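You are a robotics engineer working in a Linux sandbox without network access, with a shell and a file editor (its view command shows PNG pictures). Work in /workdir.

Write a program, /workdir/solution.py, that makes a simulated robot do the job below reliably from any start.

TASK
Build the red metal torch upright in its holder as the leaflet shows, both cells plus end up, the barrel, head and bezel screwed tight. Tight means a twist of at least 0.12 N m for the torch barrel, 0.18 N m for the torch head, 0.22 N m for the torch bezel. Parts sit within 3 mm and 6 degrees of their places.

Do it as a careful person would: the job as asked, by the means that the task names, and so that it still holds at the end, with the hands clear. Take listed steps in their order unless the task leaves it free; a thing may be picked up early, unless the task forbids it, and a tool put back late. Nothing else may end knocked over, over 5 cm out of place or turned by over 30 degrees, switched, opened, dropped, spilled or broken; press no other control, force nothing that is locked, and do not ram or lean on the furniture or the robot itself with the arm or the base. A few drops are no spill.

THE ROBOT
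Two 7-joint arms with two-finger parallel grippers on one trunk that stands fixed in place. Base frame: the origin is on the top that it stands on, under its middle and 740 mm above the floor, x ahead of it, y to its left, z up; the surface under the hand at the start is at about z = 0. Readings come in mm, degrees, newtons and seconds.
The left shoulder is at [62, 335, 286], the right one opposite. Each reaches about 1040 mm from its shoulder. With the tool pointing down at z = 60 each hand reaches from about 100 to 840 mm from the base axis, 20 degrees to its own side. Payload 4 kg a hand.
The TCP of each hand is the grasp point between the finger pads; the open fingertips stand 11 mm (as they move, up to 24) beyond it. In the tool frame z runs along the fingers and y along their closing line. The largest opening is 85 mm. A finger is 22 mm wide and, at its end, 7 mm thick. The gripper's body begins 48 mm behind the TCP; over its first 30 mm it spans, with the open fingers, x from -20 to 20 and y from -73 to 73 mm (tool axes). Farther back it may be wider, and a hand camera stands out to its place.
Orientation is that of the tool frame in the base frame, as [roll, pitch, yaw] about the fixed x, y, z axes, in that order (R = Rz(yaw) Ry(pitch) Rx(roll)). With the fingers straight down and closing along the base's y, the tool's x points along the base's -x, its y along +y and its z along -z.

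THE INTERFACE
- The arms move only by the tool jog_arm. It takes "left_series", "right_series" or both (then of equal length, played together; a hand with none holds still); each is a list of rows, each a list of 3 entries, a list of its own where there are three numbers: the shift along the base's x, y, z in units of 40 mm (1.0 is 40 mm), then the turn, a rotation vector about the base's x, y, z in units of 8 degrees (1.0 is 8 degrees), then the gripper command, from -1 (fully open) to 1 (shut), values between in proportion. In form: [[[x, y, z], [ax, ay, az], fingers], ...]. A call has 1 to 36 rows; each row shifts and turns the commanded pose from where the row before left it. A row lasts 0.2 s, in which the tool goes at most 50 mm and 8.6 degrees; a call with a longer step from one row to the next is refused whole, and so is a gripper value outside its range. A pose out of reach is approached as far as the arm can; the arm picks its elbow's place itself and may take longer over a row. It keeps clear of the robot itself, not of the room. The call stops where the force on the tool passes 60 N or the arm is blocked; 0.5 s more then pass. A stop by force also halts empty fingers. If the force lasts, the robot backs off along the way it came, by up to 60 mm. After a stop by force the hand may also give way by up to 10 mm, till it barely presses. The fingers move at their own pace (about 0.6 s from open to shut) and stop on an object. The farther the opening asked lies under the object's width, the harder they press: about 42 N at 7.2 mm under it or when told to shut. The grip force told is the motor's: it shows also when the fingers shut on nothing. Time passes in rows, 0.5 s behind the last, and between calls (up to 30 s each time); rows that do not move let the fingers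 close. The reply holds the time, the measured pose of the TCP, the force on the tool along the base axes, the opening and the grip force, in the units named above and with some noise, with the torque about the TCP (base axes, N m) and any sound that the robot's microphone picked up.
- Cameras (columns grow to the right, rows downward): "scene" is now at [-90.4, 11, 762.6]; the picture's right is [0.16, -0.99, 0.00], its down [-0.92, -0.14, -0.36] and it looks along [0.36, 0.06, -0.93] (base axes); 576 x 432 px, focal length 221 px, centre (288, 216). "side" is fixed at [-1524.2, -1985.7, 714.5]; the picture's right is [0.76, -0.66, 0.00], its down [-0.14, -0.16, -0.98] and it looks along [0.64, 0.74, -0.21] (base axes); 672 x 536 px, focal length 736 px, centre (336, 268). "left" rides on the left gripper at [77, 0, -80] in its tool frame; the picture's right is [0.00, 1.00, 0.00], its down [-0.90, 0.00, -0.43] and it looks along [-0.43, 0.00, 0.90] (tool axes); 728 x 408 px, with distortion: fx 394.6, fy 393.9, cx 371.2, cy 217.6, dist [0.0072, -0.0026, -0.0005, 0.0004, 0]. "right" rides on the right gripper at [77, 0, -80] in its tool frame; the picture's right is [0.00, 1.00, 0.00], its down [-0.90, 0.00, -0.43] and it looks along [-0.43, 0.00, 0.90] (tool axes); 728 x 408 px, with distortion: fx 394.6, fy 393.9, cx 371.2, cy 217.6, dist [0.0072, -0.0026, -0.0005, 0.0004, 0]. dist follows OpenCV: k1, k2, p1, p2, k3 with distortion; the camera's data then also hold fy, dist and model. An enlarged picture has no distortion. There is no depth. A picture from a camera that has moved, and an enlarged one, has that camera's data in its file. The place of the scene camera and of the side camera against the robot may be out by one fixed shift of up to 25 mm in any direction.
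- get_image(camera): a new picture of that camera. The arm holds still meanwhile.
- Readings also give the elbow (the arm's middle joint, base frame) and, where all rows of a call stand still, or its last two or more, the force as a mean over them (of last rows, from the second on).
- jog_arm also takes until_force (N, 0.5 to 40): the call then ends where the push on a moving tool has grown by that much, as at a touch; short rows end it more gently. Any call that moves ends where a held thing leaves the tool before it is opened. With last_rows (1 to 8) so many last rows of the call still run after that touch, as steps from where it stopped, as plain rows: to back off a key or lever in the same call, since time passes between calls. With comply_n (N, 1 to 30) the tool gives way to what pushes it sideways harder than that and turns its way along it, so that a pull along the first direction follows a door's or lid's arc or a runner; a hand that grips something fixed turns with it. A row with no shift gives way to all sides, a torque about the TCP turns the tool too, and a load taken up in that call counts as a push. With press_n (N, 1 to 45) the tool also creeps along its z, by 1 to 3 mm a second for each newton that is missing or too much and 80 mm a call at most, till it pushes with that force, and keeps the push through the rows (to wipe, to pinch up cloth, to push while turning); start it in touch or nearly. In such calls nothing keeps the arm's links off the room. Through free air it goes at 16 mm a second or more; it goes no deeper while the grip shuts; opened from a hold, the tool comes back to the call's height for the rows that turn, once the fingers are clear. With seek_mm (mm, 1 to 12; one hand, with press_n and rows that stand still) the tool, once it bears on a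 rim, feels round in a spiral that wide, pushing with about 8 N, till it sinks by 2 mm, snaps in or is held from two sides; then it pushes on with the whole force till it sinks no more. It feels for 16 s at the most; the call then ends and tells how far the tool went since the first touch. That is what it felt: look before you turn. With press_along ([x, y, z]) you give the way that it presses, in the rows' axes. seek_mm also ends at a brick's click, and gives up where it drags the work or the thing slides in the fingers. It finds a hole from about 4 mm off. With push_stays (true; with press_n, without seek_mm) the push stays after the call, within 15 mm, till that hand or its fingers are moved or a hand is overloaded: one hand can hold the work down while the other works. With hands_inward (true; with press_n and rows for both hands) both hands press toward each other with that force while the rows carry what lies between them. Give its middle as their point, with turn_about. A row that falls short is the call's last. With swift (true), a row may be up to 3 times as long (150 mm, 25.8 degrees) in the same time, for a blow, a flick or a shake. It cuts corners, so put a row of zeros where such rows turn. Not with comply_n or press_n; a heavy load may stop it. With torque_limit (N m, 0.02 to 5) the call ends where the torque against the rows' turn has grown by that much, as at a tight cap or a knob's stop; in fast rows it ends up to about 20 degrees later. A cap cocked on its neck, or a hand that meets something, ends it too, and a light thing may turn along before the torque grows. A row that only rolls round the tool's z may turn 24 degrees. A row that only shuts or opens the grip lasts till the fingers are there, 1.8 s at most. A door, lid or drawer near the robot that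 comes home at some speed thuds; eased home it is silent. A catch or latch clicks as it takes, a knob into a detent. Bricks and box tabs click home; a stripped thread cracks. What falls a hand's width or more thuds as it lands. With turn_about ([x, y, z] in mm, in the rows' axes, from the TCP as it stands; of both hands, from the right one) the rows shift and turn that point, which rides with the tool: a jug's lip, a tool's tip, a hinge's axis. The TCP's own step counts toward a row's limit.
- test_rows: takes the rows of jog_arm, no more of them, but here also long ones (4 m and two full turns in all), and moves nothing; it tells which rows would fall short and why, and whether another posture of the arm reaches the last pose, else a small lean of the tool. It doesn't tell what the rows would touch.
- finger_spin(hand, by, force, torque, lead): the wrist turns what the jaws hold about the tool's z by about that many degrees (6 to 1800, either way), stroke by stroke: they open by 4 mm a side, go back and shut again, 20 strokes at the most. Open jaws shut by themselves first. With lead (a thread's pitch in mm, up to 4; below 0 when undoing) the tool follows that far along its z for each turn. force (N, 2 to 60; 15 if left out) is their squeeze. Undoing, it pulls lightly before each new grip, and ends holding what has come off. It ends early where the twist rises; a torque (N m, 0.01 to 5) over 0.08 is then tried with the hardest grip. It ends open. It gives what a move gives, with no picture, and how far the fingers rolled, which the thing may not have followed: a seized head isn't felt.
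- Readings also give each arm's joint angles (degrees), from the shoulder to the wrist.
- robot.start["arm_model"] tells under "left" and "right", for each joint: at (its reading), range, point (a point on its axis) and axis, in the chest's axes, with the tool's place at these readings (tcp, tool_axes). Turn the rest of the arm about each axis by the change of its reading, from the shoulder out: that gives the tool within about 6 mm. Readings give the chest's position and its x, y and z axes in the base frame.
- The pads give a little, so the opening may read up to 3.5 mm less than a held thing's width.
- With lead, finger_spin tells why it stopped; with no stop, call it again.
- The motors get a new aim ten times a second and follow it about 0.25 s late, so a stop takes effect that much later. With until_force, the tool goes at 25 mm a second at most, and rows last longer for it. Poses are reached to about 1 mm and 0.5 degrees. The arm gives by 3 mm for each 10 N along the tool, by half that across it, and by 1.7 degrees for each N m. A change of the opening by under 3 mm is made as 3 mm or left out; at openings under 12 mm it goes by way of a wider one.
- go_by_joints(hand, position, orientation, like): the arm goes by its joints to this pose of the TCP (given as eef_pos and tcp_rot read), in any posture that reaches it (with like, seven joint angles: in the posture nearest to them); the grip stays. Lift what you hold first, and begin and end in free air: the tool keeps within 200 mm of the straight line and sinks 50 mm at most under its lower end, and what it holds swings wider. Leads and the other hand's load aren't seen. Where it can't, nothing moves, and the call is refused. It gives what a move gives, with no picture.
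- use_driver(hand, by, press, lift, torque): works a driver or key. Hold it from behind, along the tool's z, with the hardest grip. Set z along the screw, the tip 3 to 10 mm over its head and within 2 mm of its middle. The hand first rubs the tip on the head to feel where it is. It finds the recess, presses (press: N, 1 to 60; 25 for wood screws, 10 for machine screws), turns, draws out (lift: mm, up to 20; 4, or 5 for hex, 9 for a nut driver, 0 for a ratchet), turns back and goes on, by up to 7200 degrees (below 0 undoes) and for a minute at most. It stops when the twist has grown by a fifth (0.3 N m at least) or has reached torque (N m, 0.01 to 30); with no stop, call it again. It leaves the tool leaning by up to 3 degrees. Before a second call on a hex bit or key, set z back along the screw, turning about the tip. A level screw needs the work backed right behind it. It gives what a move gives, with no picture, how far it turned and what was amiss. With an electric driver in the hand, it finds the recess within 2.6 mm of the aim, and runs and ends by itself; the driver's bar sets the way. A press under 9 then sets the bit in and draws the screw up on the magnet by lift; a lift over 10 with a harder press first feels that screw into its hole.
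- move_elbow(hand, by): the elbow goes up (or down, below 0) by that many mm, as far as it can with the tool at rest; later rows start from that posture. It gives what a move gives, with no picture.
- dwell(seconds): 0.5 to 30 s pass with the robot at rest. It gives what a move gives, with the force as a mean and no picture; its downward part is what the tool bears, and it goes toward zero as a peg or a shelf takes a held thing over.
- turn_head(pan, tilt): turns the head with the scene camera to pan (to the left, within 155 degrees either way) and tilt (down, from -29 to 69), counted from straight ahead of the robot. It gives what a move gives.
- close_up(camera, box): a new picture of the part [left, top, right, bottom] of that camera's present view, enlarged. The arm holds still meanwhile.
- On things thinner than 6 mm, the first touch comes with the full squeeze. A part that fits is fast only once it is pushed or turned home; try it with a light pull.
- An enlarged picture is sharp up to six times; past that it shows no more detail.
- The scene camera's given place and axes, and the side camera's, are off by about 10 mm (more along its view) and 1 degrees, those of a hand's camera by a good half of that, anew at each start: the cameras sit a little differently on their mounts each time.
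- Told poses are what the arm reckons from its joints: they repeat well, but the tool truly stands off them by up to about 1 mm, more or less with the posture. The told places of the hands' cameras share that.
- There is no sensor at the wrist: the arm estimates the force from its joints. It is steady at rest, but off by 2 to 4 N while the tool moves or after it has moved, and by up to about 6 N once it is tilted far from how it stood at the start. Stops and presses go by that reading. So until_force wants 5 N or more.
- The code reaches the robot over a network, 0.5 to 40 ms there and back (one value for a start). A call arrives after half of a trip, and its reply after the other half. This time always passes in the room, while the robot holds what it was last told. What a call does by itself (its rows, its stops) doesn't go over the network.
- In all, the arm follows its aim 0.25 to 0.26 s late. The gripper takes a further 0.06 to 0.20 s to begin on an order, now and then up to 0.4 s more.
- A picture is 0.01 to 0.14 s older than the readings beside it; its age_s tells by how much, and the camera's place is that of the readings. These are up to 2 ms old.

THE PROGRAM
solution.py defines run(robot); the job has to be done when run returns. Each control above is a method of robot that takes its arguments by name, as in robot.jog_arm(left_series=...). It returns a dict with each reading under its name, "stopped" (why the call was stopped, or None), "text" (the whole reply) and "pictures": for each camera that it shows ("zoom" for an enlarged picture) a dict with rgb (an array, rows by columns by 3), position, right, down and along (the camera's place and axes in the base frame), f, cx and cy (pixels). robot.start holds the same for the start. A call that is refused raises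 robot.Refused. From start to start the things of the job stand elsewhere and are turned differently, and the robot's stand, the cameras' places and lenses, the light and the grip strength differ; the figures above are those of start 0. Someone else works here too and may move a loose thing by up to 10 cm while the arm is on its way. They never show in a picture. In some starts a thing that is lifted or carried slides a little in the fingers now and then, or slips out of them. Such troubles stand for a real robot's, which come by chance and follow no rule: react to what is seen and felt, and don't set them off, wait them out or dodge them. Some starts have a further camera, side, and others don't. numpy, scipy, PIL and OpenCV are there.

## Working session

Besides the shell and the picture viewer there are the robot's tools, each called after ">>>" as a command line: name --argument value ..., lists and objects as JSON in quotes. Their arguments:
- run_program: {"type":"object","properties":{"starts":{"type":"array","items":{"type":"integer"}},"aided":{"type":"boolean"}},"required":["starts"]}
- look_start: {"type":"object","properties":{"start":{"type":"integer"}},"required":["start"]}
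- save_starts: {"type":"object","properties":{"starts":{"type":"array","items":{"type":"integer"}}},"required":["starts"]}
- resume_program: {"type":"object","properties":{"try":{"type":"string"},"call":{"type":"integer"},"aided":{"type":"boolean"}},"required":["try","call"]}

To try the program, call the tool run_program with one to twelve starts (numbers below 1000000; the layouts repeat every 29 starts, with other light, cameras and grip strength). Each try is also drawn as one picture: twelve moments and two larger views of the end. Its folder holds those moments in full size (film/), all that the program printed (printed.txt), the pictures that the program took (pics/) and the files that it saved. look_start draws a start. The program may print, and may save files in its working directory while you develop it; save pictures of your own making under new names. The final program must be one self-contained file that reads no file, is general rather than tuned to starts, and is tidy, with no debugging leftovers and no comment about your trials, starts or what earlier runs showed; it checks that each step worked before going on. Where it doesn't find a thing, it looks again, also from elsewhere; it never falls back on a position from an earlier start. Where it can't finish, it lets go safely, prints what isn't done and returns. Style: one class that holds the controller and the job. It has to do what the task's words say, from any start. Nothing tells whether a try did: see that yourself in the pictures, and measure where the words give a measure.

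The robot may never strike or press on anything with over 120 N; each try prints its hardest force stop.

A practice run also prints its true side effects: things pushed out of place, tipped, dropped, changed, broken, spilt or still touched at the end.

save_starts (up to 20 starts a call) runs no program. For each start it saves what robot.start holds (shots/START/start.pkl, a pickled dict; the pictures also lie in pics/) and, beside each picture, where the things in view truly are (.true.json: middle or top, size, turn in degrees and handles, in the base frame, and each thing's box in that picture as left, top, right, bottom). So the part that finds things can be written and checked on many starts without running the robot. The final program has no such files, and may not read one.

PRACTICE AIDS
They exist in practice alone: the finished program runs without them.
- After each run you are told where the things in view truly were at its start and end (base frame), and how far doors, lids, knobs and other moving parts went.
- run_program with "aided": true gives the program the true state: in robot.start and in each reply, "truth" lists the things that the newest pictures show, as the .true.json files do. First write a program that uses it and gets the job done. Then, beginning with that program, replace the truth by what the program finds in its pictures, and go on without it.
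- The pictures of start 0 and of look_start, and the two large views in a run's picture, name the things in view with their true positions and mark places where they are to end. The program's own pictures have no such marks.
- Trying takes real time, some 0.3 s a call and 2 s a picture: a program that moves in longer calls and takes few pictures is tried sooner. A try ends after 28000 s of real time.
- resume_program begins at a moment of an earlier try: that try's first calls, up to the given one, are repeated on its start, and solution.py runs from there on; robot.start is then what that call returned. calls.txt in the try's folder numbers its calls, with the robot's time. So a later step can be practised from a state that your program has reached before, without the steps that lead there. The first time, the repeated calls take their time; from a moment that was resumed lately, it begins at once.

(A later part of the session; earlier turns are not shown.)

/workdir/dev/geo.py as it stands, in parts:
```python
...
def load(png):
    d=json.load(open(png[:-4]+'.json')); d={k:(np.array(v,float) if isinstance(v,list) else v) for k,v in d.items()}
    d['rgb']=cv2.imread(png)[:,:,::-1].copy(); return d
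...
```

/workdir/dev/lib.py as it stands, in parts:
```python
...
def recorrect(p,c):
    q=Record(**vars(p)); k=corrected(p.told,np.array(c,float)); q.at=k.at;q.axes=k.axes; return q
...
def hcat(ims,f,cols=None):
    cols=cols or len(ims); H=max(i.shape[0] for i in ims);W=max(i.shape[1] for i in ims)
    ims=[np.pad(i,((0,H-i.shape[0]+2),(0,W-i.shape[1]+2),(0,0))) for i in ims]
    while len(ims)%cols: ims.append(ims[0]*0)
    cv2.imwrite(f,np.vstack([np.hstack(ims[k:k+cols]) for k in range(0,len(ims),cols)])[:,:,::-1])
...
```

```bash
cd /workdir/dev; cat p3_vis.py; cat lib.py geo.py x_dev.py build.sh
```

```text
# ---------------------------------------------------------------- the parts and how they look

def outline(sides, profile, stretch=1.0):
    """One piece of a part: a round or many-sided section along a profile 'radius,height,material ...'.

    The profile runs outward along the foot, up the outside and inward over the top. A capital
    material marks a corner of the profile that shows as a reliable edge."""
    rows = [row.split(",") for row in profile.split()]
    return Record(sides=sides, stretch=stretch, corners=np.array([row[:2] for row in rows], float),
                  materials=[row[2] for row in rows])


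PIECES = {
    "holder": [outline(4, "36,0,b 36,8,B 20,8,b", 1.5),
               outline(6, "26,8,c 26,20,C 18,20,c 16.4,18,c 16.4,8,k 0,8,k")],
    "peg": [outline(4, "28,0,c 28,6,C 12,6,c"), outline(0, "12.8,6,c 12.8,24,c 11.3,28,c 0,28,c")],
    "cap": [outline(6, "0,0,k 16,0,K 16,22,K 12,22,k"),
            outline(0, "13.2,22,x 13.2,29.6,w 12,31,W 6,31,G 0,31,g")],
    "barrel": [outline(0, "13.7,0,r 16,0,R 16,24,r 16.5,24,r 16.5,80,r 16,80,r 16,106,R 15.3,106,w 15.3,114,r "
                          "14.8,116,R 13.7,116,r 13.7,0,r")],
    "cell": [outline(0, "0,0,w 13.1,0,B 13.1,32,W 13.1,47.7,w 12.4,48.5,W 3.3,48.5,w 3.3,50,w 0,50,w")],
    "led": [outline(0, "0,0,g 12.4,0,o 13.2,4,o 14.5,4,o 14.5,11.4,G 13.9,12,g 10,12.3,W 2.8,12.3,g 2.3,14,g 0,14,g")],
    "head": [outline(0, "15.7,0,k 19,0,K 19.3,13,k 19,13,k 23.5,29,k 23.5,32,k 22.2,32.5,X 22.2,40,K 21.5,42,K "
                        "20,42,k 18,28,k 10,20,k 15.7,18,k 15.7,0,k")],
    "reflector": [outline(0, "5,0,x 10,0,x 17.5,18,x 17.5,20,x 22,20,x 22,23,W 17.5,23,W 5,2,x 5,0,x")],
    "lens": [outline(0, "0,0,l 15.5,0,l 17,5,l 22,5,L 22,10,L 0,10,l")],
    "bezel": [outline(0, "22.5,0,d 25.5,0,D 25.8,13,d 25.5,16.5,r 24.3,20,R 19,20,R 19,17,d 22.5,17,d 22.5,0,d")],
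}
HEIGHT = {name: max(piece.corners[:, 1].max() for piece in pieces) for name, pieces in PIECES.items()}
RADIUS = {"holder": 62, "peg": 38, "cap": 18.5, "barrel": 16.5, "cell": 13.1, "led": 14.5, "head": 23.5,
          "reflector": 22, "lens": 22, "bezel": 25.8}
MATERIALS = "mbckwgrdlox"


def section(piece, count):
    """Points round a piece of radius 1, and the level outward normals there."""
    a = (np.arange(count) + 0.5) * 2 * np.pi / count
    face = np.round(a * piece.sides / (2 * np.pi)) * 2 * np.pi / piece.sides if piece.sides else a
    points = np.c_[np.cos(a), piece.stretch * np.sin(a), 0 * a] / np.cos(a - face)[:, None]
    return points, np.c_[np.cos(face), np.sin(face), 0 * a]


@functools.lru_cache(maxsize=None)
def surface(name, spacing):
    """Points all over a part, with their outward normals and materials."""
    points, normals, materials = [], [], []
    for piece in PIECES[name]:
        for a, b, material in zip(piece.corners, piece.corners[1:], piece.materials):
            rise = unit(b - a)
            steps = int(np.linalg.norm(b - a) * piece.stretch * (1.4 if piece.sides else 1) / spacing) + 2
            for r, z in np.linspace(a, b, steps):
                ring, out = section(piece, int((9 if piece.sides else 6.3) * piece.stretch * r / spacing) + 6)
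                points.append(r * ring + z * UP)
                normals.append(rise[1] * out - rise[0] * UP)
                materials.append(np.full(len(ring), MATERIALS.index(material.lower())))
    return np.vstack(points), np.vstack(normals), np.concatenate(materials)


def facing(name, at, R, eye, spacing):
    """The part's surface points that face the eye, farthest first, and their materials."""
    points, normals, materials = surface(name, spacing)
    sight = (eye - at) @ R - points
    front = np.flatnonzero((sight * normals).sum(1) > 0)
    front = front[np.argsort(-(sight[front] ** 2).sum(1))]
    return points[front] @ R.T + at, materials[front]


def edges(name, at, R, eye):
    """Points (in the part's frame) on the edges that the eye sees, with the edges' directions."""
    local = (eye - at) @ R
    points, directions = [], []
    for piece in PIECES[name]:
        ring, out = section(piece, 72)
        rises = unit(np.diff(piece.corners, axis=0))
        for k, ((r, z), material) in enumerate(zip(piece.corners, piece.materials)):
            if material.isupper():
                rim = r * ring + z * UP
                fronts = [((local - rim) * (rise[1] * out - rise[0] * UP)).sum(1) > 0 for rise in rises[max(k - 1, 0):k + 1]]
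                seen = np.any(fronts, 0)
                points.append(rim[seen])
                directions.append(np.cross(UP, out[seen]))
            if k < len(rises) and not piece.sides and rises[k, 1] > 0.5 and piece.corners[k + 1, 1] > z + 3:
                end = piece.corners[k + 1]
                lean = (r + (local[2] - z) * rises[k, 0] / rises[k, 1]) / np.hypot(*local[:2])
                for turn in (-np.arccos(lean), np.arccos(lean)) if abs(lean) < 1 else ():
                    side = turns(UP, np.degrees(turn)) @ unit(local * [1, 1, 0])
                    line = np.linspace(piece.corners[k], end, int((end[1] - z) / 1.5) + 2)[1:-1]
                    points.append(line[:, :1] * side + line[:, 1:] * UP)
                    directions.append(np.tile(rises[k, 0] * side + rises[k, 1] * UP, (len(line), 1)))
    points, directions = np.vstack(points), np.vstack(directions)
    skin = facing(name, np.zeros(3), np.eye(3), local, 0.7)[0]
    tree = cKDTree(unit(skin - local) * np.linalg.norm(local))
    near = tree.query(unit(points - local) * np.linalg.norm(local), 12, distance_upper_bound=0.45)[1]
    depth = np.r_[np.linalg.norm(skin - local, axis=1), np.inf][near]
    gap = np.linalg.norm(points - local, axis=1)[:, None] - depth
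    seen = (gap > 3).sum(1) <= np.isfinite(depth).sum(1) / 2
    return points[seen], directions[seen]


def fit_edges(picture, thing, sigma, search=3.0, frame=np.eye(3), screens=None):
    """Refines a thing's pose on its edges in the picture.

    sigma holds how far it may be shifted along and turned about the frame's axes. The result is a
    copy of the thing, whose 'fit' is the share of its edges that were found."""
    pivot = thing.at + thing.R[:, 2] * HEIGHT[thing.name]
    points, directions = edges(thing.name, thing.at, thing.R, picture.at)
    points, directions = points @ thing.R.T + thing.at, directions @ thing.R.T
    usable = in_frame(picture, project(picture, points), 3)
    usable &= ~screened(picture.at, points, picture.screens if screens is None else screens)
    if usable.sum() < 30:
        return Record(**{**vars(thing), "fit": 0.0, "shown": 0.0})
    points, directions, sigma = points[usable], directions[usable], np.array(sigma, float)
    scale = picture.focal[0] / np.linalg.norm(pivot - picture.at)
    image = cv2.GaussianBlur(np.sqrt(np.float32(picture.rgb) + 4), (0, 0), max(0.6, 0.1 * scale))

    def placed(x, p):
        return (p - pivot) @ Rotation.from_rotvec(frame @ x[3:], degrees=True).as_matrix().T + pivot + frame @ x[:3]

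    def contrast(x, reach):
        """Edge strength across each edge point, out to reach either way."""
        pixels = project(picture, placed(x, points))
        normal = unit(project(picture, placed(x, points + 0.1 * directions)) - pixels) @ [[0, 1], [-1, 0]]
        step = max(0.3, 0.06 * scale)
        offsets = np.arange(-int(reach / step) - 2, int(reach / step) + 3) * step
        colours = sample(image, pixels[:, None] + offsets[:, None] * normal[:, None])
        strength = np.linalg.norm(colours[:, 4:] - colours[:, :-4], axis=2)
        return pixels, normal, offsets[2:-2], strength / (strength + 0.8)

    x = np.zeros(6)
    if search:
        pixels, normal, offsets, strength = contrast(x, 1.6 * search * scale + 2)
        shifts = np.c_[tuple(grid(*[np.linspace(-search, search, int(8 * search) + 1) * scale] * 2))]
        index = np.round((normal @ shifts.T - offsets[0]) / (offsets[1] - offsets[0])).astype(int)
        wide = ndimage.maximum_filter1d(strength, 5, axis=1)
        best = shifts[np.take_along_axis(wide, np.clip(index, 0, len(offsets) - 1), 1).sum(0).argmax()]
        goal = pixels + best
        x = least_squares(lambda y: np.r_[(project(picture, placed(y, points)) - goal).ravel() / scale, y / sigma], x).x
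    for window in (1.5, 1.0, 0.7, 0.5, 0.4):
        reach = max(window * scale, 1.6)
        pixels, normal, offsets, strength = contrast(x, reach)
        peak = (strength[:, 1:-1] >= strength[:, :-2]) & (strength[:, 1:-1] >= strength[:, 2:])
        merit = peak * strength[:, 1:-1] * (1 - 0.5 * (offsets[1:-1] / reach) ** 2)
        found, offset = merit.max(1) > 0.2, offsets[1:-1][merit.argmax(1)]
        goal, soft = pixels + offset[:, None] * normal, max(0.12, 0.3 / scale)

        def misses(y):
            return ((project(picture, placed(y, points)) - goal) * normal).sum(1) / scale

        def residuals(y):
            miss = misses(y)
            return np.r_[found * miss / (1 + (miss / soft) ** 2) ** 0.25 / (4 * soft), y / sigma]

        x = least_squares(residuals, x, max_nfev=12).x
    turn = Rotation.from_rotvec(frame @ x[3:], degrees=True).as_matrix()
    return Record(**{**vars(thing), "at": placed(x, thing.at), "R": turn @ thing.R, "shown": usable.mean(),
                     "fit": float(np.mean(found & (np.abs(misses(x)) < 2.5 * soft)))})
import glob, pickle, sys, time
for f in sorted(glob.glob('/workdir/dev/p[0-9]*.py')): exec(compile(open(f).read(),f,'exec'))
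np.set_printoptions(precision=2, suppress=True, linewidth=170)
def corrected(told,c): return Record(**{**vars(told),'told':told,'at':told.at+told.axes@c[:3],'axes':told.axes@Rotation.from_rotvec(c[3:],degrees=True).as_matrix()})
def recorrect(p,c):
    q=Record(**vars(p)); k=corrected(p.told,np.array(c,float)); q.at=k.at;q.axes=k.axes; return q
def back(p,uv,z):
    d=np.c_[(uv-p.centre)/p.focal,np.ones(len(uv))]@p.axes.T
    return p.at+d*((z-p.at[2])/d[:,2:])
def hcat(ims,f,cols=None):
    cols=cols or len(ims); H=max(i.shape[0] for i in ims);W=max(i.shape[1] for i in ims)
    ims=[np.pad(i,((0,H-i.shape[0]+2),(0,W-i.shape[1]+2),(0,0))) for i in ims]
    while len(ims)%cols: ims.append(ims[0]*0)
    cv2.imwrite(f,np.vstack([np.hstack(ims[k:k+cols]) for k in range(0,len(ims),cols)])[:,:,::-1])
def plane(p,O,U,V,ur,vr,s,g=5,gamma=.6):
    O,U,V=map(lambda a:np.array(a,float),(O,U,V))
    u,v=np.meshgrid(np.arange(ur[0],ur[1],s),np.arange(vr[1],vr[0],-s))
    im=sample(p.rgb,project(p,O+u[...,None]*U+v[...,None]*V))
    im=(255*(im/255.)**gamma).astype(np.uint8); ov=im.copy()
    for a in np.arange(np.ceil(ur[0]/g)*g,ur[1],g): x=int(round((a-ur[0])/s)); cv2.line(ov,(x,0),(x,im.shape[0]),(255,0,255),1)
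    for a in np.arange(np.ceil(vr[0]/g)*g,vr[1],g): y=int(round((vr[1]-a)/s)); cv2.line(ov,(0,y),(im.shape[1],y),(255,0,255),1)
    im=cv2.addWeighted(im,.7,ov,.3,0)
    for a in np.arange(np.ceil(ur[0]/g/2)*g*2,ur[1],g*2): cv2.putText(im,'%d'%a,(int((a-ur[0])/s)-8,10),0,.35,(255,255,0))
    for a in np.arange(np.ceil(vr[0]/g/2)*g*2,vr[1],g*2): cv2.putText(im,'%d'%a,(0,int((vr[1]-a)/s)+3),0,.35,(255,255,0))
    return im
SHORT={'barrel peg':'peg','led holder':'led','round cell':'cell','round lens':'lens','tail cap':'cap','torch barrel':'barrel','torch bezel':'bezel','torch head':'head','wide reflector':'reflector','holder':'holder'}
def from_truth(t,name=None):
    n=SHORT[name or t['name']]; c=np.array(t['centre'],float); R=turns(UP,t.get('yaw',0)+(30 if n=='cap' else 0))
    if t.get('tilt',0)>45: return Record(name=n,at=c-58*(R@turns([1,0,0],t['tilt']))[:,2],R=R@turns([1,0,0],t['tilt']))
    return Record(name=n,at=c*[1,1,0]+(UP*8 if n=='barrel' else 0),R=R)
def overlay(p,things,crop=True,size=400):
    im=(255*(p.rgb/255.)**.7).astype(np.uint8); U=[]
    for t in things:
        P,_=edges(t.name,t.at,t.R,p.at); uv=project(p,P@t.R.T+t.at); U.append(uv)
    if crop:
        uv=np.vstack(U); c=(uv.max(0)+uv.min(0))/2; s=size/((uv.max(0)-uv.min(0)).max()*1.25)
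        im=cv2.warpAffine(im,np.c_[s*np.eye(2),size/2-s*c],(size,size),flags=cv2.INTER_CUBIC); U=[s*(u-c)+size/2 for u in U]
    for uv in U:
        for u,v in uv: cv2.circle(im,(int(u*16),int(v*16)),14,(255,0,255),-1,cv2.LINE_AA,4)
    if things and hasattr(things[0],'fit'): cv2.putText(im,'%s %.2f'%(things[0].name,things[0].fit),(3,14),0,.5,(255,255,0))
    return im
import numpy as np, cv2, json, pickle, glob
def load(png):
    d=json.load(open(png[:-4]+'.json')); d={k:(np.array(v,float) if isinstance(v,list) else v) for k,v in d.items()}
    d['rgb']=cv2.imread(png)[:,:,::-1].copy(); return d
def project(p,P):
    P=np.asarray(P,float); d=P-p['position']
    z=d@p['along']; x=d@p['right']/z; y=d@p['down']/z
    if 'dist' in p:
        k1,k2,p1,p2,k3=p['dist']; r=x*x+y*y; k=1+k1*r+k2*r*r
        x,y=x*k+2*p1*x*y+p2*(r+2*x*x), y*k+p1*(r+2*y*y)+2*p2*x*y
    return np.stack([p['cx']+p['f']*x,p['cy']+p.get('fy',p['f'])*y],-1)
def ray(p,u,v):
    return p['along']+p['right']*(u-p['cx'])/p['f']+p['down']*(v-p['cy'])/p.get('fy',p['f'])
def hit(p,u,v,z):
    r=ray(p,u,v); return p['position']+r*(z-p['position'][2])/r[2]
def ortho(p,x0,x1,y0,y1,z=0,s=1.0):
    X,Y=np.meshgrid(np.arange(x1,x0,-s),np.arange(y1,y0,-s),indexing='ij')
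    uv=project(p,np.stack([X,Y,np.full_like(X,z)],-1)).astype(np.float32)
    return cv2.remap(p['rgb'],uv[...,0]-.5,uv[...,1]-.5,cv2.INTER_CUBIC)
def truth(i):
    th={}
    for f in glob.glob(f'/workdir/shots/{i}/pics/*.true.json'):
        for t in json.load(open(f))['things']: th[(t['name'],tuple(t['centre']))]=t
    return list(th.values())
def start(i): return pickle.load(open(f'/workdir/shots/{i}/start.pkl','rb'))
def plane(p,O,U,V,ur,vr,s,grid=20):
    """rectify on plane O+u*U+v*V, u to the right, v upward, with a labelled grid"""
    O,U,V=map(lambda a:np.array(a,float),(O,U,V))
    u,v=np.meshgrid(np.arange(ur[0],ur[1],s),np.arange(vr[1],vr[0],-s))
    uv=project(p,O+u[...,None]*U+v[...,None]*V).astype(np.float32)
    im=cv2.remap(p['rgb'],uv[...,0]-.5,uv[...,1]-.5,cv2.INTER_CUBIC)
    im=(255*(im/255.)**0.7).astype(np.uint8); ov=im.copy()
    for a in np.arange(np.ceil(ur[0]/grid)*grid,ur[1],grid):
        x=int((a-ur[0])/s); cv2.line(ov,(x,0),(x,im.shape[0]),(255,0,255),1)
    for a in np.arange(np.ceil(vr[0]/grid)*grid,vr[1],grid):
        y=int((vr[1]-a)/s); cv2.line(ov,(0,y),(im.shape[1],y),(255,0,255),1)
    im=cv2.addWeighted(im,.75,ov,.25,0)
    for a in np.arange(np.ceil(ur[0]/grid/2)*grid*2,ur[1],grid*2): cv2.putText(im,'%d'%a,(int((a-ur[0])/s)-8,10),0,.35,(255,255,0))
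    for a in np.arange(np.ceil(vr[0]/grid/2)*grid*2,vr[1],grid*2): cv2.putText(im,'%d'%a,(0,int((vr[1]-a)/s)+3),0,.35,(255,255,0))
    return im
def hcat(ims,f):
    H=max(i.shape[0] for i in ims); cv2.imwrite(f,np.hstack([np.pad(i,((0,H-i.shape[0]),(0,4),(0,0))) for i in ims])[:,:,::-1])


# ---- dev hooks
import pickle as _pk, time as _tm, traceback as _tb
np.set_printoptions(precision=2, suppress=True, linewidth=170)
_LOG = open('log.txt', 'w')
def log(*a):
    _LOG.write(' '.join(str(x) for x in a) + '\n'); _LOG.flush()
def dump(name, obj):
    _pk.dump(obj, open(name + '.pkl', 'wb'))
#!/bin/bash
cd /workdir/dev; cat p[0-9]*.py "$@" > ../solution.py; python3 -m py_compile ../solution.py
```

```bash
cd /workdir/dev; cat p4_ctl.py
```

```text
# ---------------------------------------------------------------- the job

CELL = 4.0
TALLEST = 280.0
BENCH = np.stack(np.meshgrid(np.arange(-360, 720, CELL), np.arange(-1000, 1000, CELL), [0.0], indexing="ij"), -1)[:, :, 0]
LEVELS = np.arange(0, TALLEST, 2 * CELL)


class TorchJob:
    def __init__(self, robot):
        self.robot = robot
        self.state = robot.start
        self.rng = np.random.default_rng(0)
        self.arms = {h: arm_from(robot.start["arm_model"][h], np.array(robot.start["chest position"])) for h in HANDS}
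        self.opening = {h: 85.0 for h in HANDS}
        self.load = {h: None for h in HANDS}
        self.lens, self.correction, self.calibrated = {}, {h: np.zeros(6) for h in HANDS}, set()
        for hand in HANDS:
            lens, (p, R) = picture_from(robot.start["pictures"][hand]), self.pose(hand)
            lens.at, lens.axes = R.T @ (lens.at - p), R.T @ lens.axes
            self.lens[hand] = lens
        self.fixed = list(MAST)
        for arm in self.arms.values():
            x, y, z = arm.shoulder
            self.fixed += [cylinder((x, y, 0), (x, y, z), 48), cylinder((x - 36, y, 0), (x - 36, y, 110), 32)]
        self.room = None
        self.bulk = None
        self.views = []
        self.things = []

    # ------------------------------------------------------------ readings and moves

    def call(self, control, **arguments):
        reply = getattr(self.robot, control)(**arguments)
        if "left_eef_pos" in reply:
            self.state = reply
        return reply

    def pose(self, hand):
        return (np.array(self.state[hand + "_eef_pos"], float),
                Rotation.from_euler("xyz", self.state[hand + "_tcp_rot"], degrees=True).as_matrix())

    def joints(self, hand):
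        return np.array(self.state[hand + "_joint angles"], float)

    def width(self, hand):
        return float(self.state[hand + "_grip_width"])

    def jog(self, hand, steps, **options):
        """Plays (shift, turn) steps; returns why the arm stopped early, or None."""
        fingers = float(np.clip(1 - self.opening[hand] / 42.5, -1, 1))
        rows = [[[float(v) / 40 for v in shift], [float(v) / 8 for v in turn], fingers] for shift, turn in steps]
        for first in range(0, len(rows), 36):
            stopped = self.call("jog_arm", **{hand + "_series": rows[first:first + 36]}, **options)["stopped"]
            if stopped:
                return stopped
        return None

    def move(self, hand, p, R=None, step=20.0, **options):
        """A straight move of the TCP, in rows of at most step."""
        at, frame = self.pose(hand)
        turn = Rotation.from_matrix((frame if R is None else R) @ frame.T).as_rotvec(degrees=True)
        n = int(max(1, np.ceil(np.linalg.norm(p - at) / step), np.ceil(np.linalg.norm(turn) / 6)))
        return self.jog(hand, [((p - at) / n, turn / n)] * n, **options)

    def set_fingers(self, hand, opening):
        self.opening[hand] = float(np.clip(opening, 0, 85))
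        self.jog(hand, [(np.zeros(3), np.zeros(3))])

    # ------------------------------------------------------------ keeping clear

    def robot_balls(self, hand, q=None, width=None):
        """Balls (x, y, z, radius) that fill this arm and its hand."""
        p, R, points, _ = forward(self.arms[hand], self.joints(hand) if q is None else q)
        width = self.width(hand) if width is None else width
        tool, (centres, radii) = np.vstack([finger_balls(width), body_balls(width)]), link_balls(points)
        return np.vstack([np.c_[tool[:, :3] @ R[0].T + p, tool[:, 3]], np.c_[centres[0], radii]])

    def screens(self, hand, q=None, width=None):
        """Balls for all of the robot that may stand between this hand's camera (or the head's) and the bench."""
        balls = [np.c_[c[:3] + np.linspace(-1, 1, int(2.5 * c[6] / c[7]) + 2)[:, None] * max(c[6] - c[7] / 2, 0) * c[3:6],
                       np.full(int(2.5 * c[6] / c[7]) + 2, 1.05 * c[7])] for c in self.fixed if c[7] < 100]
        for h in HANDS:
            own = self.robot_balls(h, q, width) if h == hand else self.robot_balls(h)
            balls.append(np.delete(own, len(finger_balls(0)), 0) if h == hand else own)
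        return np.vstack(balls)

    def solids(self, skip=()):
        return [c for thing in self.things if not any(thing is s for s in skip) for c in thing_cylinders(thing)]

    def room_distance(self, points):
        """Distance to the walls and to the bulky things on the bench."""
        low, high = self.room
        walls = np.minimum(points[..., :2] - low, high - points[..., :2]).min(-1)
        if self.bulk is None:
            return np.minimum(walls, points[..., 2] - TALLEST)
        index = np.round((points - BENCH[0, 0]) / [CELL, CELL, 2 * CELL]).astype(int)
        index = np.clip(index, 0, np.array(self.bulk.shape) - 1)
        above = np.maximum(points[..., 2] - (self.bulk.shape[2] - 1) * 2 * CELL, 0)
        return np.minimum(walls, self.bulk[index[..., 0], index[..., 1], index[..., 2]] + above)

    def clearance(self, hand, q, width, touch=(), load=None):
        """The room to spare round the arm in each posture (below 0: too close). Fingers may be at things in touch."""
        spare = np.full(len(q), -1e3)
        good = ~np.isnan(q[:, 0])
        if not good.any():
            return spare
        p, R, points, _ = forward(self.arms[hand], q[good])

        def placed(balls):
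            return np.float32(p[:, None] + balls[:, :3] @ R.transpose(0, 2, 1)), balls[:, 3]

        def apart(a, ra, b, rb):
            return (np.linalg.norm(a[:, :, None] - b[:, None], axis=-1) - ra[:, None] - rb).min((1, 2))

        (body, rb), (links, rl) = placed(body_balls(width)), link_balls(points)
        tips, rt = placed(finger_balls(width) if load is None else np.vstack([finger_balls(width), load]))
        other = self.robot_balls(HANDS[hand == "left"])[len(finger_balls(0)):]
        links, upper = np.float32(links), slice(0, 5)
        gaps = [apart(body, rb, links[:, upper], rl[upper]) - 15, apart(tips, rt, links[:, upper], rl[upper]) - 15,
                apart(body[:, [0, 8, 14]], rb[[0, 8, 14]], links[:, 7:12], rl[7:12]) - 20]
        for centres, radii, reserve, solids, floor in ((tips, rt, 1, self.solids(touch), 50 if touch else 0),
                                                       (body, rb, 4, self.solids(), 0),
                                                       (links[:, 3:], rl[3:], 12, self.solids(), 0)):
            near = np.minimum(cylinder_distance(centres, solids), self.room_distance(centres) - 3)
            near = np.minimum(near, cylinder_distance(centres, self.fixed) - 10)
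            gaps += [(np.minimum(near, centres[..., 2] + floor) - radii).min(1) - reserve,
                     apart(centres, radii, np.float32(other[None, :, :3]), other[:, 3]) - 25]
        spare[good] = np.min(gaps, 0)
        return spare

    def route(self, hand, goal):
        """Postures from the present one to the goal with clear straight lines in joint space between them."""
        arm, start, width = self.arms[hand], self.joints(hand), self.width(hand)
        load = self.load_balls(hand)
        ends = np.array([start, goal])
        at_ends = self.clearance(hand, ends, width, load=load)

        def clear(a, b):
            line = np.linspace(a, b, int(np.abs((b - a) * [1, 1, 1, 1, 0.7, 0.7, 0.3]).max() / 1.5) + 2)
            from_ends = np.abs(line[:, None] - ends).max(2)
            need = np.minimum(12, (np.minimum(at_ends, 12) - 2 + 0.4 * from_ends).min(1))
            return (self.clearance(hand, line, width, load=load) >= need).all()

        if clear(start, goal):
            return [goal]
        p, R, _, _ = forward(arm, ends)
        raised, nodes = ends, [ends]
        for height in (50, 100, 170, 250):
            raised = follow(arm, raised, p + height * UP, R, 5)
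            nodes.append(raised)
        for spread in (15, 35):
            share = self.rng.random((60, 1))
            between = start + share * (goal - start) + self.rng.normal(0, spread, (60, 7)) - [0, 15, 0, 10, 0, 0, 0]
            nodes.append(np.clip(between, arm.low + 10, arm.high - 10))
            spots = np.vstack(nodes)
            spots = spots[(np.arange(len(spots)) < 2) | (self.clearance(hand, spots, width, load=load) > 12)]
            cost = np.linalg.norm((spots[:, None] - spots) * [1, 1, 1, 1, 0.6, 0.6, 0.3], axis=2) + 15
            queue, reached = [(0.0, 0.0, [0])], set()
            for _ in range(1500):
                if not queue:
                    break
                _, so_far, path = heapq.heappop(queue)
                last = path[-1]
                if last in reached or (last and not clear(spots[path[-2]], spots[last])):
                    continue
                if last == 1:
                    return list(spots[path[1:]])
                reached.add(last)
                for k in set(range(len(spots))) - reached:
                    heapq.heappush(queue, (so_far + cost[last, k] + cost[k, 1], so_far + cost[last, k], path + [k]))
        raise Setback("no clear way for the %s arm" % hand)

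    def travel(self, hand, goal):
        """Takes the arm through free air to this posture, in pieces that are nearly straight for the tool too."""
        arm = self.arms[hand]
        if np.abs(goal - self.joints(hand)).max() < 0.5:
            return
        for target in self.route(hand, goal):
            start = self.joints(hand)
            ends = forward(arm, np.linspace(start, target, 3))[0]
            pieces = int(np.sqrt(np.linalg.norm(ends[1] - (ends[0] + ends[2]) / 2) / 35)) + 1
            for q in np.linspace(start, target, pieces + 1)[1:]:
                p, R, _, _ = forward(arm, q)
                try:
                    reply = self.call("go_by_joints", hand=hand, position=p[0].tolist(), like=q.tolist(),
                                      orientation=Rotation.from_matrix(R[0]).as_euler("xyz", degrees=True).tolist())
                except self.robot.Refused as refusal:
                    raise Setback("the %s arm cannot go there: %s" % (hand, refusal))
                if reply["stopped"]:
                    raise Setback("the %s arm was stopped: %s" % (hand, reply["stopped"]))

    def travel_to_any(self, hand, goals):
        """Travels to the first of these postures that can be reached; returns its index."""
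        for index, goal in enumerate(goals[:5]):
            try:
                self.travel(hand, goal)
                return index
            except Setback as setback:
                print(setback)
                if self.load[hand] and not self.holding(hand):
                    raise
        raise Setback("the %s arm reaches none of the poses" % hand)

    def park(self, hand):
        """Stands the arm up over its own base, above the other arm's work."""
        if self.joints(hand)[3] > 40 or self.pose(hand)[0][2] < 800:
            roll = float(np.clip(self.joints(hand)[6], -120, 120))
            self.travel_to_any(hand, [np.array([0, -lean, 0, 32, 0, 95, roll], float) for lean in (8, 2, 14)])

    def take_turn(self, hand):
        """Gives the bench to this hand."""
        self.park(HANDS[hand == "left"])

    def load_balls(self, hand):
        return None

    # ------------------------------------------------------------ cameras

    def camera_at(self, hand, p, R):
        """The hand's camera with the tool at this pose."""
        lens = self.lens[hand]
        return self.corrected(hand, Record(**{**vars(lens), "at": p + R @ lens.at, "axes": R @ lens.axes}))

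    def corrected(self, hand, told, correction=None):
        c = self.correction[hand] if correction is None else correction
        return Record(**{**vars(told), "told": told, "at": told.at + told.axes @ c[:3],
                         "axes": told.axes @ Rotation.from_rotvec(c[3:], degrees=True).as_matrix()})

    def snap(self, hand, point=None, radius=None):
        """A picture from the hand's camera: all of its view, or enlarged round a point."""
        if point is None:
            shot = self.call("get_image", camera=hand)["pictures"][hand]
        else:
            camera = self.camera_at(hand, *self.pose(hand))
            size = np.array(camera.rgb.shape[1::-1])
            half = size * np.clip(1.1 * camera.focal[1] * radius / ((point - camera.at) @ camera.axes[:, 2]) / size[1],
                                  1 / 12, 0.45)
            middle = np.clip(project(camera, point), half, size - half)
            box = np.r_[np.ceil(middle - half), np.floor(middle + half)].astype(int).tolist()
            shot = self.call("close_up", camera=hand, box=box)["pictures"]["zoom"]
        picture = self.corrected(hand, picture_from(shot))
        picture.hand, picture.screens = hand, self.screens(hand)
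        return picture

    # ------------------------------------------------------------ the bench

    def find_room(self):
        """The arms keep over the bench or where the robot already stood, for walls may adjoin it."""
        self.call("turn_head", pan=0, tilt=69)
        mat = np.zeros(BENCH.shape[:2], bool)
        for shot in (self.robot.start["pictures"]["scene"], self.call("get_image", camera="scene")["pictures"]["scene"]):
            picture = picture_from(shot)
            pixels, t = project(picture, BENCH), tints(picture.rgb)
            mat |= is_mat(sample(t - mat_tint(picture.rgb), pixels)) & in_frame(picture, pixels)
        self.stood = np.vstack([self.robot_balls(h) for h in HANDS] + [[*MAST[2][:3], 70]])
        self.set_room(mat, 15)

    def set_room(self, mat, doubt):
        seen = BENCH[cv2.morphologyEx(np.uint8(mat), cv2.MORPH_OPEN, disc(3)) > 0][:, :2]
        self.bench = np.percentile(seen, [0.3, 99.7], axis=0)
        low = np.minimum(self.bench[0] + doubt, (self.stood[:, :2] - self.stood[:, 3:]).min(0) - 16)
        high = np.maximum(self.bench[1] - doubt, (self.stood[:, :2] + self.stood[:, 3:]).max(0) + 16)
        self.room = (low, high)

    def lookouts(self, hand, heights=(430, 520), count=500):
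        """Random clear postures from which the hand's camera looks down on the bench."""
        side = np.sign(self.arms[hand].shoulder[1])
        eye = np.c_[self.rng.uniform(-60, 480, count), side * self.rng.uniform(-150, 800, count),
                    self.rng.uniform(*heights, count)]
        R = tool_frame(self.rng.uniform(-180, 180, count), self.rng.uniform(5, 35, count))
        q = inverse(self.arms[hand], eye - R @ self.lens[hand].at, R, self.rng.normal(0, 12, count))
        return q[self.clearance(hand, q, 85) > 15]

    def cover(self, hand, spots, wanted, enough):
        """Yields pictures from lookouts, chosen one by one to show as much as possible of what is still wanted."""
        self.take_turn(hand)
        self.set_fingers(hand, 85)
        q = self.lookouts(hand)
        shown = np.zeros((len(q), len(spots)), bool)
        for k, (p, R) in enumerate(zip(*forward(self.arms[hand], q)[:2])):
            camera = self.camera_at(hand, p, R)
            steep = unit(camera.at - spots)[:, 2] > 0.8
            shown[k] = in_frame(camera, project(camera, spots), 25) & steep
            shown[k, shown[k]] = ~screened(camera.at, spots[shown[k]], self.screens(hand, q[k], 85) + [0, 0, 0, 8])
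        while len(q):
            gain = shown @ wanted
            k = np.argmax(gain / (1 + np.abs(q - self.joints(hand)).max(1) / 500))
            if gain[k] < enough:
                return
            try:
                self.travel(hand, q[k])
            except Setback as setback:
                print(setback)
            else:
                wanted[shown[k]] *= 0.25
                yield self.snap(hand)
            q, shown = np.delete(q, k, 0), np.delete(shown, k, 0)

    def survey(self):
        """Looks over the bench with both hands' cameras."""
        x, y = grid(np.arange(max(self.bench[0, 0], -80), min(self.bench[1, 0], 440), 30),
                    np.arange(max(self.bench[0, 1], -720), min(self.bench[1, 1], 820), 30))
        spots = np.c_[x, y, 0 * x]
        spots = spots[cylinder_distance(spots + 20 * UP, self.fixed) > 15]
        wanted = np.ones(len(spots))
        for hand in HANDS:
            own = np.sign(self.arms[hand].shoulder[1]) * spots[:, 1] > -30
            mine = wanted * own if hand == HANDS[0] else wanted
            for picture in self.cover(hand, spots, mine, 22):
                self.views.append(picture)
            wanted = np.where(own, mine, wanted)

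    def bench_view(self, picture):
        """For each cell of the bench: whether the picture shows it, and whether as bare mat."""
        pixels, tint = project(picture, BENCH), mat_tint(picture.rgb)
        shown = in_frame(picture, pixels, 3) & (tint is not None)
        shown[shown] = ~screened(picture.at, BENCH[shown], picture.screens + [0, 0, 0, 3])
        return shown, shown & is_mat(sample(tints(picture.rgb) - (0 if tint is None else tint), pixels))

    def map_bulk(self):
        """Carves the room that bulky things take up: every ray that ends on the mat or on a small thing is free."""
        free = np.zeros(BENCH.shape[:2] + (len(LEVELS) + 1,), bool)
        free[..., -1] = True
        mat = np.zeros(BENCH.shape[:2], bool)
        for picture in self.views:
            shown, bare = self.bench_view(picture)
            mat |= bare
            bulky = cv2.dilate(cv2.morphologyEx(np.uint8(~bare), cv2.MORPH_OPEN, disc(42 / CELL)), disc(20 / CELL))
            through = cv2.erode(np.uint8(bare | (shown & (bulky == 0))), disc(1))
            eye = (picture.at - BENCH[0, 0])[1::-1] / CELL
            for k, z in enumerate(LEVELS[LEVELS < picture.at[2] - 60]):
                scale = 1 - z / picture.at[2]
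                shrink = np.c_[scale * np.eye(2), (1 - scale) * eye]
                free[..., k] |= cv2.warpAffine(through, shrink, through.shape[::-1], flags=cv2.INTER_NEAREST) > 0
        self.set_room(mat, 0)
        inside = ((BENCH[..., :2] > self.bench[0] + 12) & (BENCH[..., :2] < self.bench[1] - 12)).all(-1)
        foot = inside & ~free[..., 0] & (cylinder_distance(BENCH + 20 * UP, self.fixed) > 25)
        self.foot = cv2.morphologyEx(np.uint8(foot), cv2.MORPH_OPEN, disc(24 / CELL))
        taken = ~free & (cv2.dilate(self.foot, disc(40 / CELL)) > 0)[..., None]
        self.bulk = np.float32(ndimage.distance_transform_edt(~taken, (CELL, CELL, 2 * CELL)))

    def vantages(self, hand, point, radius, distance, tilts=(-5, 35), count=400):
        """Clear postures, nearest first, from which the hand's camera has a free view of a ball round the point."""
        lens, width = self.lens[hand], self.width(hand)
        R = tool_frame(self.rng.uniform(-180, 180, count), self.rng.uniform(*tilts, count))
        sight = unit(np.c_[self.rng.uniform(-0.25, 0.25, count), self.rng.uniform(-0.25, 0.1, count), np.ones(count)])
        reach = self.rng.uniform(*distance, count)[:, None]
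        p = point - np.einsum("nij,nj->ni", R, lens.at + reach * sight @ lens.axes.T)
        q = inverse(self.arms[hand], p, R, self.rng.normal(0, 15, count))
        q = q[self.clearance(hand, q, width, load=self.load_balls(hand)) > 12]
        q = q[np.argsort(np.abs(q - self.joints(hand)).max(1))]
        return np.array([posture for posture in q if self.sees(hand, posture, width, point, radius)]).reshape(-1, 7)

    def sees(self, hand, q, width, point, radius):
        p, R, _, _ = forward(self.arms[hand], q)
        camera = self.camera_at(hand, p[0], R[0])
        rim = point + radius * np.array([(0, 0), (1, 0), (0, 1), (-1, 0), (0, -1)]) @ camera.axes[:, :2].T
        return in_frame(camera, project(camera, rim), 8).all() and not screened(
            camera.at, rim, self.screens(hand, q, width)).any()
```

View /workdir/start0/pics/000_scene.png

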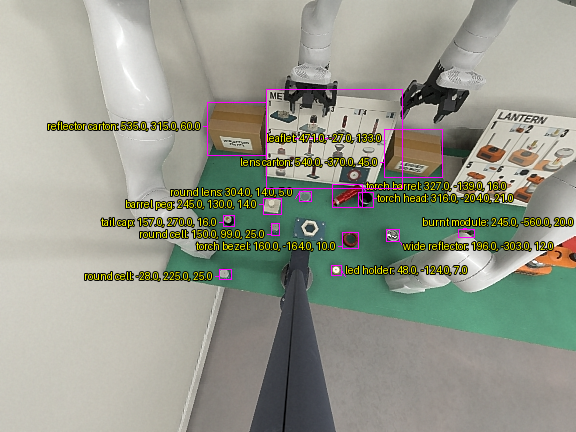

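```bash
cd /workdir; ls runs runs/008_start9 pics | head -70; cat dev/x_dims.py /tmp/fit.py; head -40 all_starts.txt; cat shots/0/pics/*left.true.json | head -60
```

```text
pics:

runs:
003_start0
004_start0
005_start0
006_start0
007_start14
007_start2
007_start8
008_start9

runs/008_start9:
bulk.pkl
calls.txt
film
film.png
log.txt
pics
pics.pkl
printed.txt
solution.py
views.pkl
def thing_cylinders(t): return t.cyl
def run(robot):
    j=TorchJob(robot); t0=_tm.time()
    T={}
    for t in robot.start['truth']:
        if t['size'][0]<60: T.setdefault(t['name'],[]).append(t)
    j.find_room()
    for h in HANDS: j.move(h,j.pose(h)[0]+90*UP,step=30)
    j.survey(); j.map_bulk()
    for n,l in T.items():
        for t in l:
            x,y,_=t['centre']; j.things.append(Record(cyl=[cylinder((x,y,0),(x,y,t['foot_top_z'][1]),max(t['size'][:2])/2 if t['tilt']==0 else 60)]))
    T['holder']=[dict(centre=[176,-34,12],size=[110,80,20])]
    j.things.append(Record(cyl=[cylinder((176,-34,0),(176,-34,22),75)]))
    out=[]
    h='left'; j.take_turn(h)
    for n in ('tail cap','round cell','led holder','wide reflector','round lens','torch head','torch bezel','torch barrel','barrel peg','holder'):
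        t=T[n][-1]; P=np.array(t['centre'],float); r=np.linalg.norm(t['size'][1:])/2+6
        used=[]
        for tilts,dist in ([((20,30),(150,170)),((-10,0),(170,200)),((-45,-35),(200,260))]*(3 if n=='led holder' else 1)):
            q=j.vantages(h,P,r,dist,tilts,1200)
            if not len(q): log(n,tilts,'none'); continue
            if n=='led holder' and used:
                X=forward(j.arms[h],q)[1][:,:,1]; q=q[np.argsort((X@np.array(used).T).max(1))]
            try: j.travel_to_any(h,q)
            except Setback as e: log(e); continue
            used.append(j.pose(h)[1][:,1])
            pic=j.snap(h,P,r); pic.name=n; pic.P=P; pic.t=t; pic.pose=j.pose(h); out.append(pic); log(n,tilts,len(q),j.state['clock'])
    dump('views',j.views); dump('pics',out); dump('bulk',j.bulk)
exec(open('dev/lib.py').read())
pics=[p for p in pickle.load(open('runs/008_start9/pics.pkl','rb')) if p.name!='wide reflector']
c=np.array([2.4,4.4,-2.4,0.4,-0.7,0]); ims=[]; obs=[]
for p in pics:
    p=recorrect(p,c); t=from_truth(p.t,p.name); t0=time.time()
    if t.name=='holder': t.at=np.array([177,-27.,0])
    sg=[5,5,3,.01,.01,5 if t.name in('cap','holder','peg','barrel') else .01]
    f=fit_edges(p,t,sg,8 if t.name=='holder' else 3); f=fit_edges(p,f,sg,0)
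    print(t.name,f.at-t.at,'fit %.2f'%f.fit,'yaw %.1f'%np.degrees(np.arctan2(f.R[1,0],f.R[0,0])),'%.2fs'%(time.time()-t0))
    if t.name!='led' or len(ims)<8: ims.append(overlay(p,[f],size=310))
    obs.append((p,f))
pickle.dump(obs,open('/tmp/obs.pkl','wb'))
hcat(ims,'/tmp/a.png',6)
===== 0 ['scene', 'right', 'left', 'side'] [458.1, 41.6, 257.7] [467.9, -276.7, 276.0] [9.0, 68.8] [-90.4  11.  762.6] 221.0 394.6 [60.0, 330.0, -128.3] [0.0, 0.1, 285.7]
   barrel peg [245.0, 130.0, 14.0] [56.0, 56.0, 28.0] -90.0 0 
   burnt module [245.0, -560.0, 20.0] [40.0, 40.0, 40.0] -70.0 0 
   leaflet [471.0, -27.0, 133.0] [420.0, 193.0, 265.0] -88.0 0 
   led holder [48.0, -124.0, 7.0] [29.0, 29.0, 14.0] -37.0 0 
   lens carton [540.0, -370.0, 45.0] [170.0, 130.0, 90.0] -93.0 0 
   reflector carton [535.0, 315.0, 60.0] [200.0, 140.0, 120.0] -88.0 0 
   round cell [-28.0, 225.0, 25.0] [26.0, 26.0, 50.0] -154.0 0 
   round cell [150.0, 99.0, 25.0] [26.0, 26.0, 50.0] -169.0 0 
   round lens [304.0, 14.0, 5.0] [44.0, 44.0, 10.0] -151.0 0 
   tail cap [157.0, 270.0, 16.0] [37.0, 32.0, 31.0] 141.0 0 
   torch barrel [327.0, -139.0, 16.0] [33.0, 33.0, 116.0] 133.0 90 
   torch bezel [160.0, -164.0, 10.0] [51.0, 51.0, 20.0] 109.0 0 
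   torch head [316.0, -204.0, 21.0] [47.0, 47.0, 42.0] 102.0 0 
   wide reflector [196.0, -303.0, 12.0] [44.0, 44.0, 23.0] -161.0 0 
===== 1 ['scene', 'right', 'left', 'side'] [434.1, 152.2, 311.1] [428.7, -166.9, 249.4] [-10.2, 68.2] [-89.7 -12.7 763.2] 255.3 394.6 [60.0, 330.0, -128.3] [0.0, -0.1, 285.9]
   barrel peg [195.0, 130.0, 14.0] [56.0, 56.0, 28.0] -90.0 0 
   leaflet [448.0, -44.0, 133.0] [420.0, 193.0, 265.0] -89.0 0 
   led holder [12.0, -144.0, 7.0] [29.0, 29.0, 14.0] -37.0 0 
   lens carton [490.0, -370.0, 45.0] [170.0, 130.0, 90.0] -93.0 0 
   reflector carton [485.0, 315.0, 60.0] [200.0, 140.0, 120.0] -88.0 0 
   round cell [10.0, 176.0, 25.0] [26.0, 26.0, 50.0] -65.0 0 
   round cell [240.0, 251.0, 25.0] [26.0, 26.0, 50.0] 19.0 0 
   round lens [130.0, -202.0, 5.0] [44.0, 44.0, 10.0] 112.0 0 
   tail cap [91.0, 189.0, 16.0] [37.0, 32.0, 31.0] -10.0 0 
   torch barrel [300.0, 26.0, 16.0] [33.0, 33.0, 116.0] -104.0 90 
   torch bezel [247.0, -326.0, 10.0] [51.0, 51.0, 20.0] -83.0 0 
   torch head [205.0, -91.0, 21.0] [47.0, 47.0, 42.0] -152.0 0 
   wide reflector [263.0, -196.0, 12.0] [44.0, 44.0, 23.0] -123.0 0 
===== 2 ['scene', 'right', 'left', 'side'] [420.9, 344.2, 324.7] [376.0, 15.6, 260.1] [-13.0, 70.1] [-94.1 -15.2 760.9] 236.6 394.6 [60.0, 330.0, -128.3] [-0.0, 0.0, 285.8]
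   barrel peg [290.0, 104.0, 14.0] [56.0, 56.0, 28.0] -108.0 0 
   leaflet [504.0, -33.0, 133.0] [420.0, 193.0, 265.0] -92.0 0 
   led holder [161.0, -281.0, 7.0] [29.0, 29.0, 14.0] -92.0 0 
   reflector carton [535.0, 315.0, 60.0] [200.0, 140.0, 120.0] -88.0 0 
   round cell [46.0, 223.0, 25.0] [26.0, 26.0, 50.0] -115.0 0 
   round cell [293.0, 229.0, 25.0] [26.0, 26.0, 50.0] 111.0 0 
   round lens [216.0, -124.0, 5.0] [44.0, 44.0, 10.0] -12.0 0 
   tail cap [119.0, 163.0, 16.0] [37.0, 32.0, 31.0] 127.0 0 
   torch barrel [272.0, 18.0, 16.0] [33.0, 33.0, 116.0] 78.0 90 
   torch bezel [289.0, -28.0, 10.0] [51.0, 51.0, 20.0] -118.0 0 
{"time_s": 0.0, "things": [{"name": "tail cap", "centre": [157.0, 270.0, 16.0], "size": [37.0, 32.0, 31.0], "yaw": 141.0, "tilt": 0, "foot_top_z": [0.0, 31.0]}, {"name": "round cell", "centre": [-28.0, 225.0, 25.0], "size": [26.0, 26.0, 50.0], "yaw": -154.0, "tilt": 0, "foot_top_z": [0.0, 50.0]}, {"name": "round cell", "centre": [150.0, 99.0, 25.0], "size": [26.0, 26.0, 50.0], "yaw": -169.0, "tilt": 0, "foot_top_z": [0.0, 50.0]}, {"name": "led holder", "centre": [48.0, -124.0, 7.0], "size": [29.0, 29.0, 14.0], "yaw": -37.0, "tilt": 0, "foot_top_z": [0.0, 14.0]}, {"name": "wide reflector", "centre": [196.0, -303.0, 12.0], "size": [44.0, 44.0, 23.0], "yaw": -161.0, "tilt": 0, "foot_top_z": [0.0, 23.0]}, {"name": "round lens", "centre": [304.0, 14.0, 5.0], "size": [44.0, 44.0, 10.0], "yaw": -151.0, "tilt": 0, "foot_top_z": [0.0, 10.0]}, {"name": "torch barrel", "centre": [327.0, -139.0, 16.0], "size": [33.0, 33.0, 116.0], "yaw": 133.0, "tilt": 90, "foot_top_z": [0.0, 33.0], "box": [47, 0, 118, 31]}, {"name": "torch head", "centre": [316.0, -204.0, 21.0], "size": [47.0, 47.0, 42.0], "yaw": 102.0, "tilt": 0, "foot_top_z": [0.0, 42.0]}, {"name":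 "torch bezel", "centre": [160.0, -164.0, 10.0], "size": [51.0, 51.0, 20.0], "yaw": 109.0, "tilt": 0, "foot_top_z": [0.0, 20.0]}, {"name": "leaflet", "centre": [471.0, -27.0, 133.0], "size": [420.0, 193.0, 265.0], "yaw": -88.0, "tilt": 0, "foot_top_z": [0.0, 265.0], "box": [-17, 9, 761, 435]}, {"name": "lens carton", "centre": [540.0, -370.0, 45.0], "size": [170.0, 130.0, 90.0], "yaw": -93.0, "tilt": 0, "foot_top_z": [0.0, 90.0]}, {"name": "barrel peg", "centre": [245.0, 130.0, 14.0], "size": [56.0, 56.0, 28.0], "yaw": -90.0, "tilt": 0, "foot_top_z": [0.0, 28.0]}, {"name": "reflector carton", "centre": [535.0, 315.0, 60.0], "size": [200.0, 140.0, 120.0], "yaw": -88.0, "tilt": 0, "foot_top_z": [0.0, 120.0], "box": [631, 131, 760, 356]}, {"name": "burnt module", "centre": [245.0, -560.0, 20.0], "size": [40.0, 40.0, 40.0], "yaw": -70.0, "tilt": 0, "foot_top_z": [0.0, 40.0]}]}
```

```bash
cd /workdir; cat > /tmp/h.py <<'E'
exec(open('dev/lib.py').read())
pics=[p for p in pickle.load(open('runs/008_start9/pics.pkl','rb')) if p.name=='holder']
c=np.array([2.4,4.4,-2.4,0.4,-0.7,0]); ims=[]
for p in pics:
    p=recorrect(p,c); print(p.at,p.rgb.shape,p.focal)
    ims.append((255*(p.rgb/255.)**.7).astype(np.uint8))
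hcat(ims,'/tmp/a.png',2)
E
python3 /tmp/h.py
```

```text
[194.48 -59.46 169.43] (409, 728, 3) [612.9 612.9]
[148.91 -10.65 195.06] (409, 728, 3) [698.5 698.5]
[ 199.11 -187.24  147.81] (409, 728, 3) [782. 782.]
```

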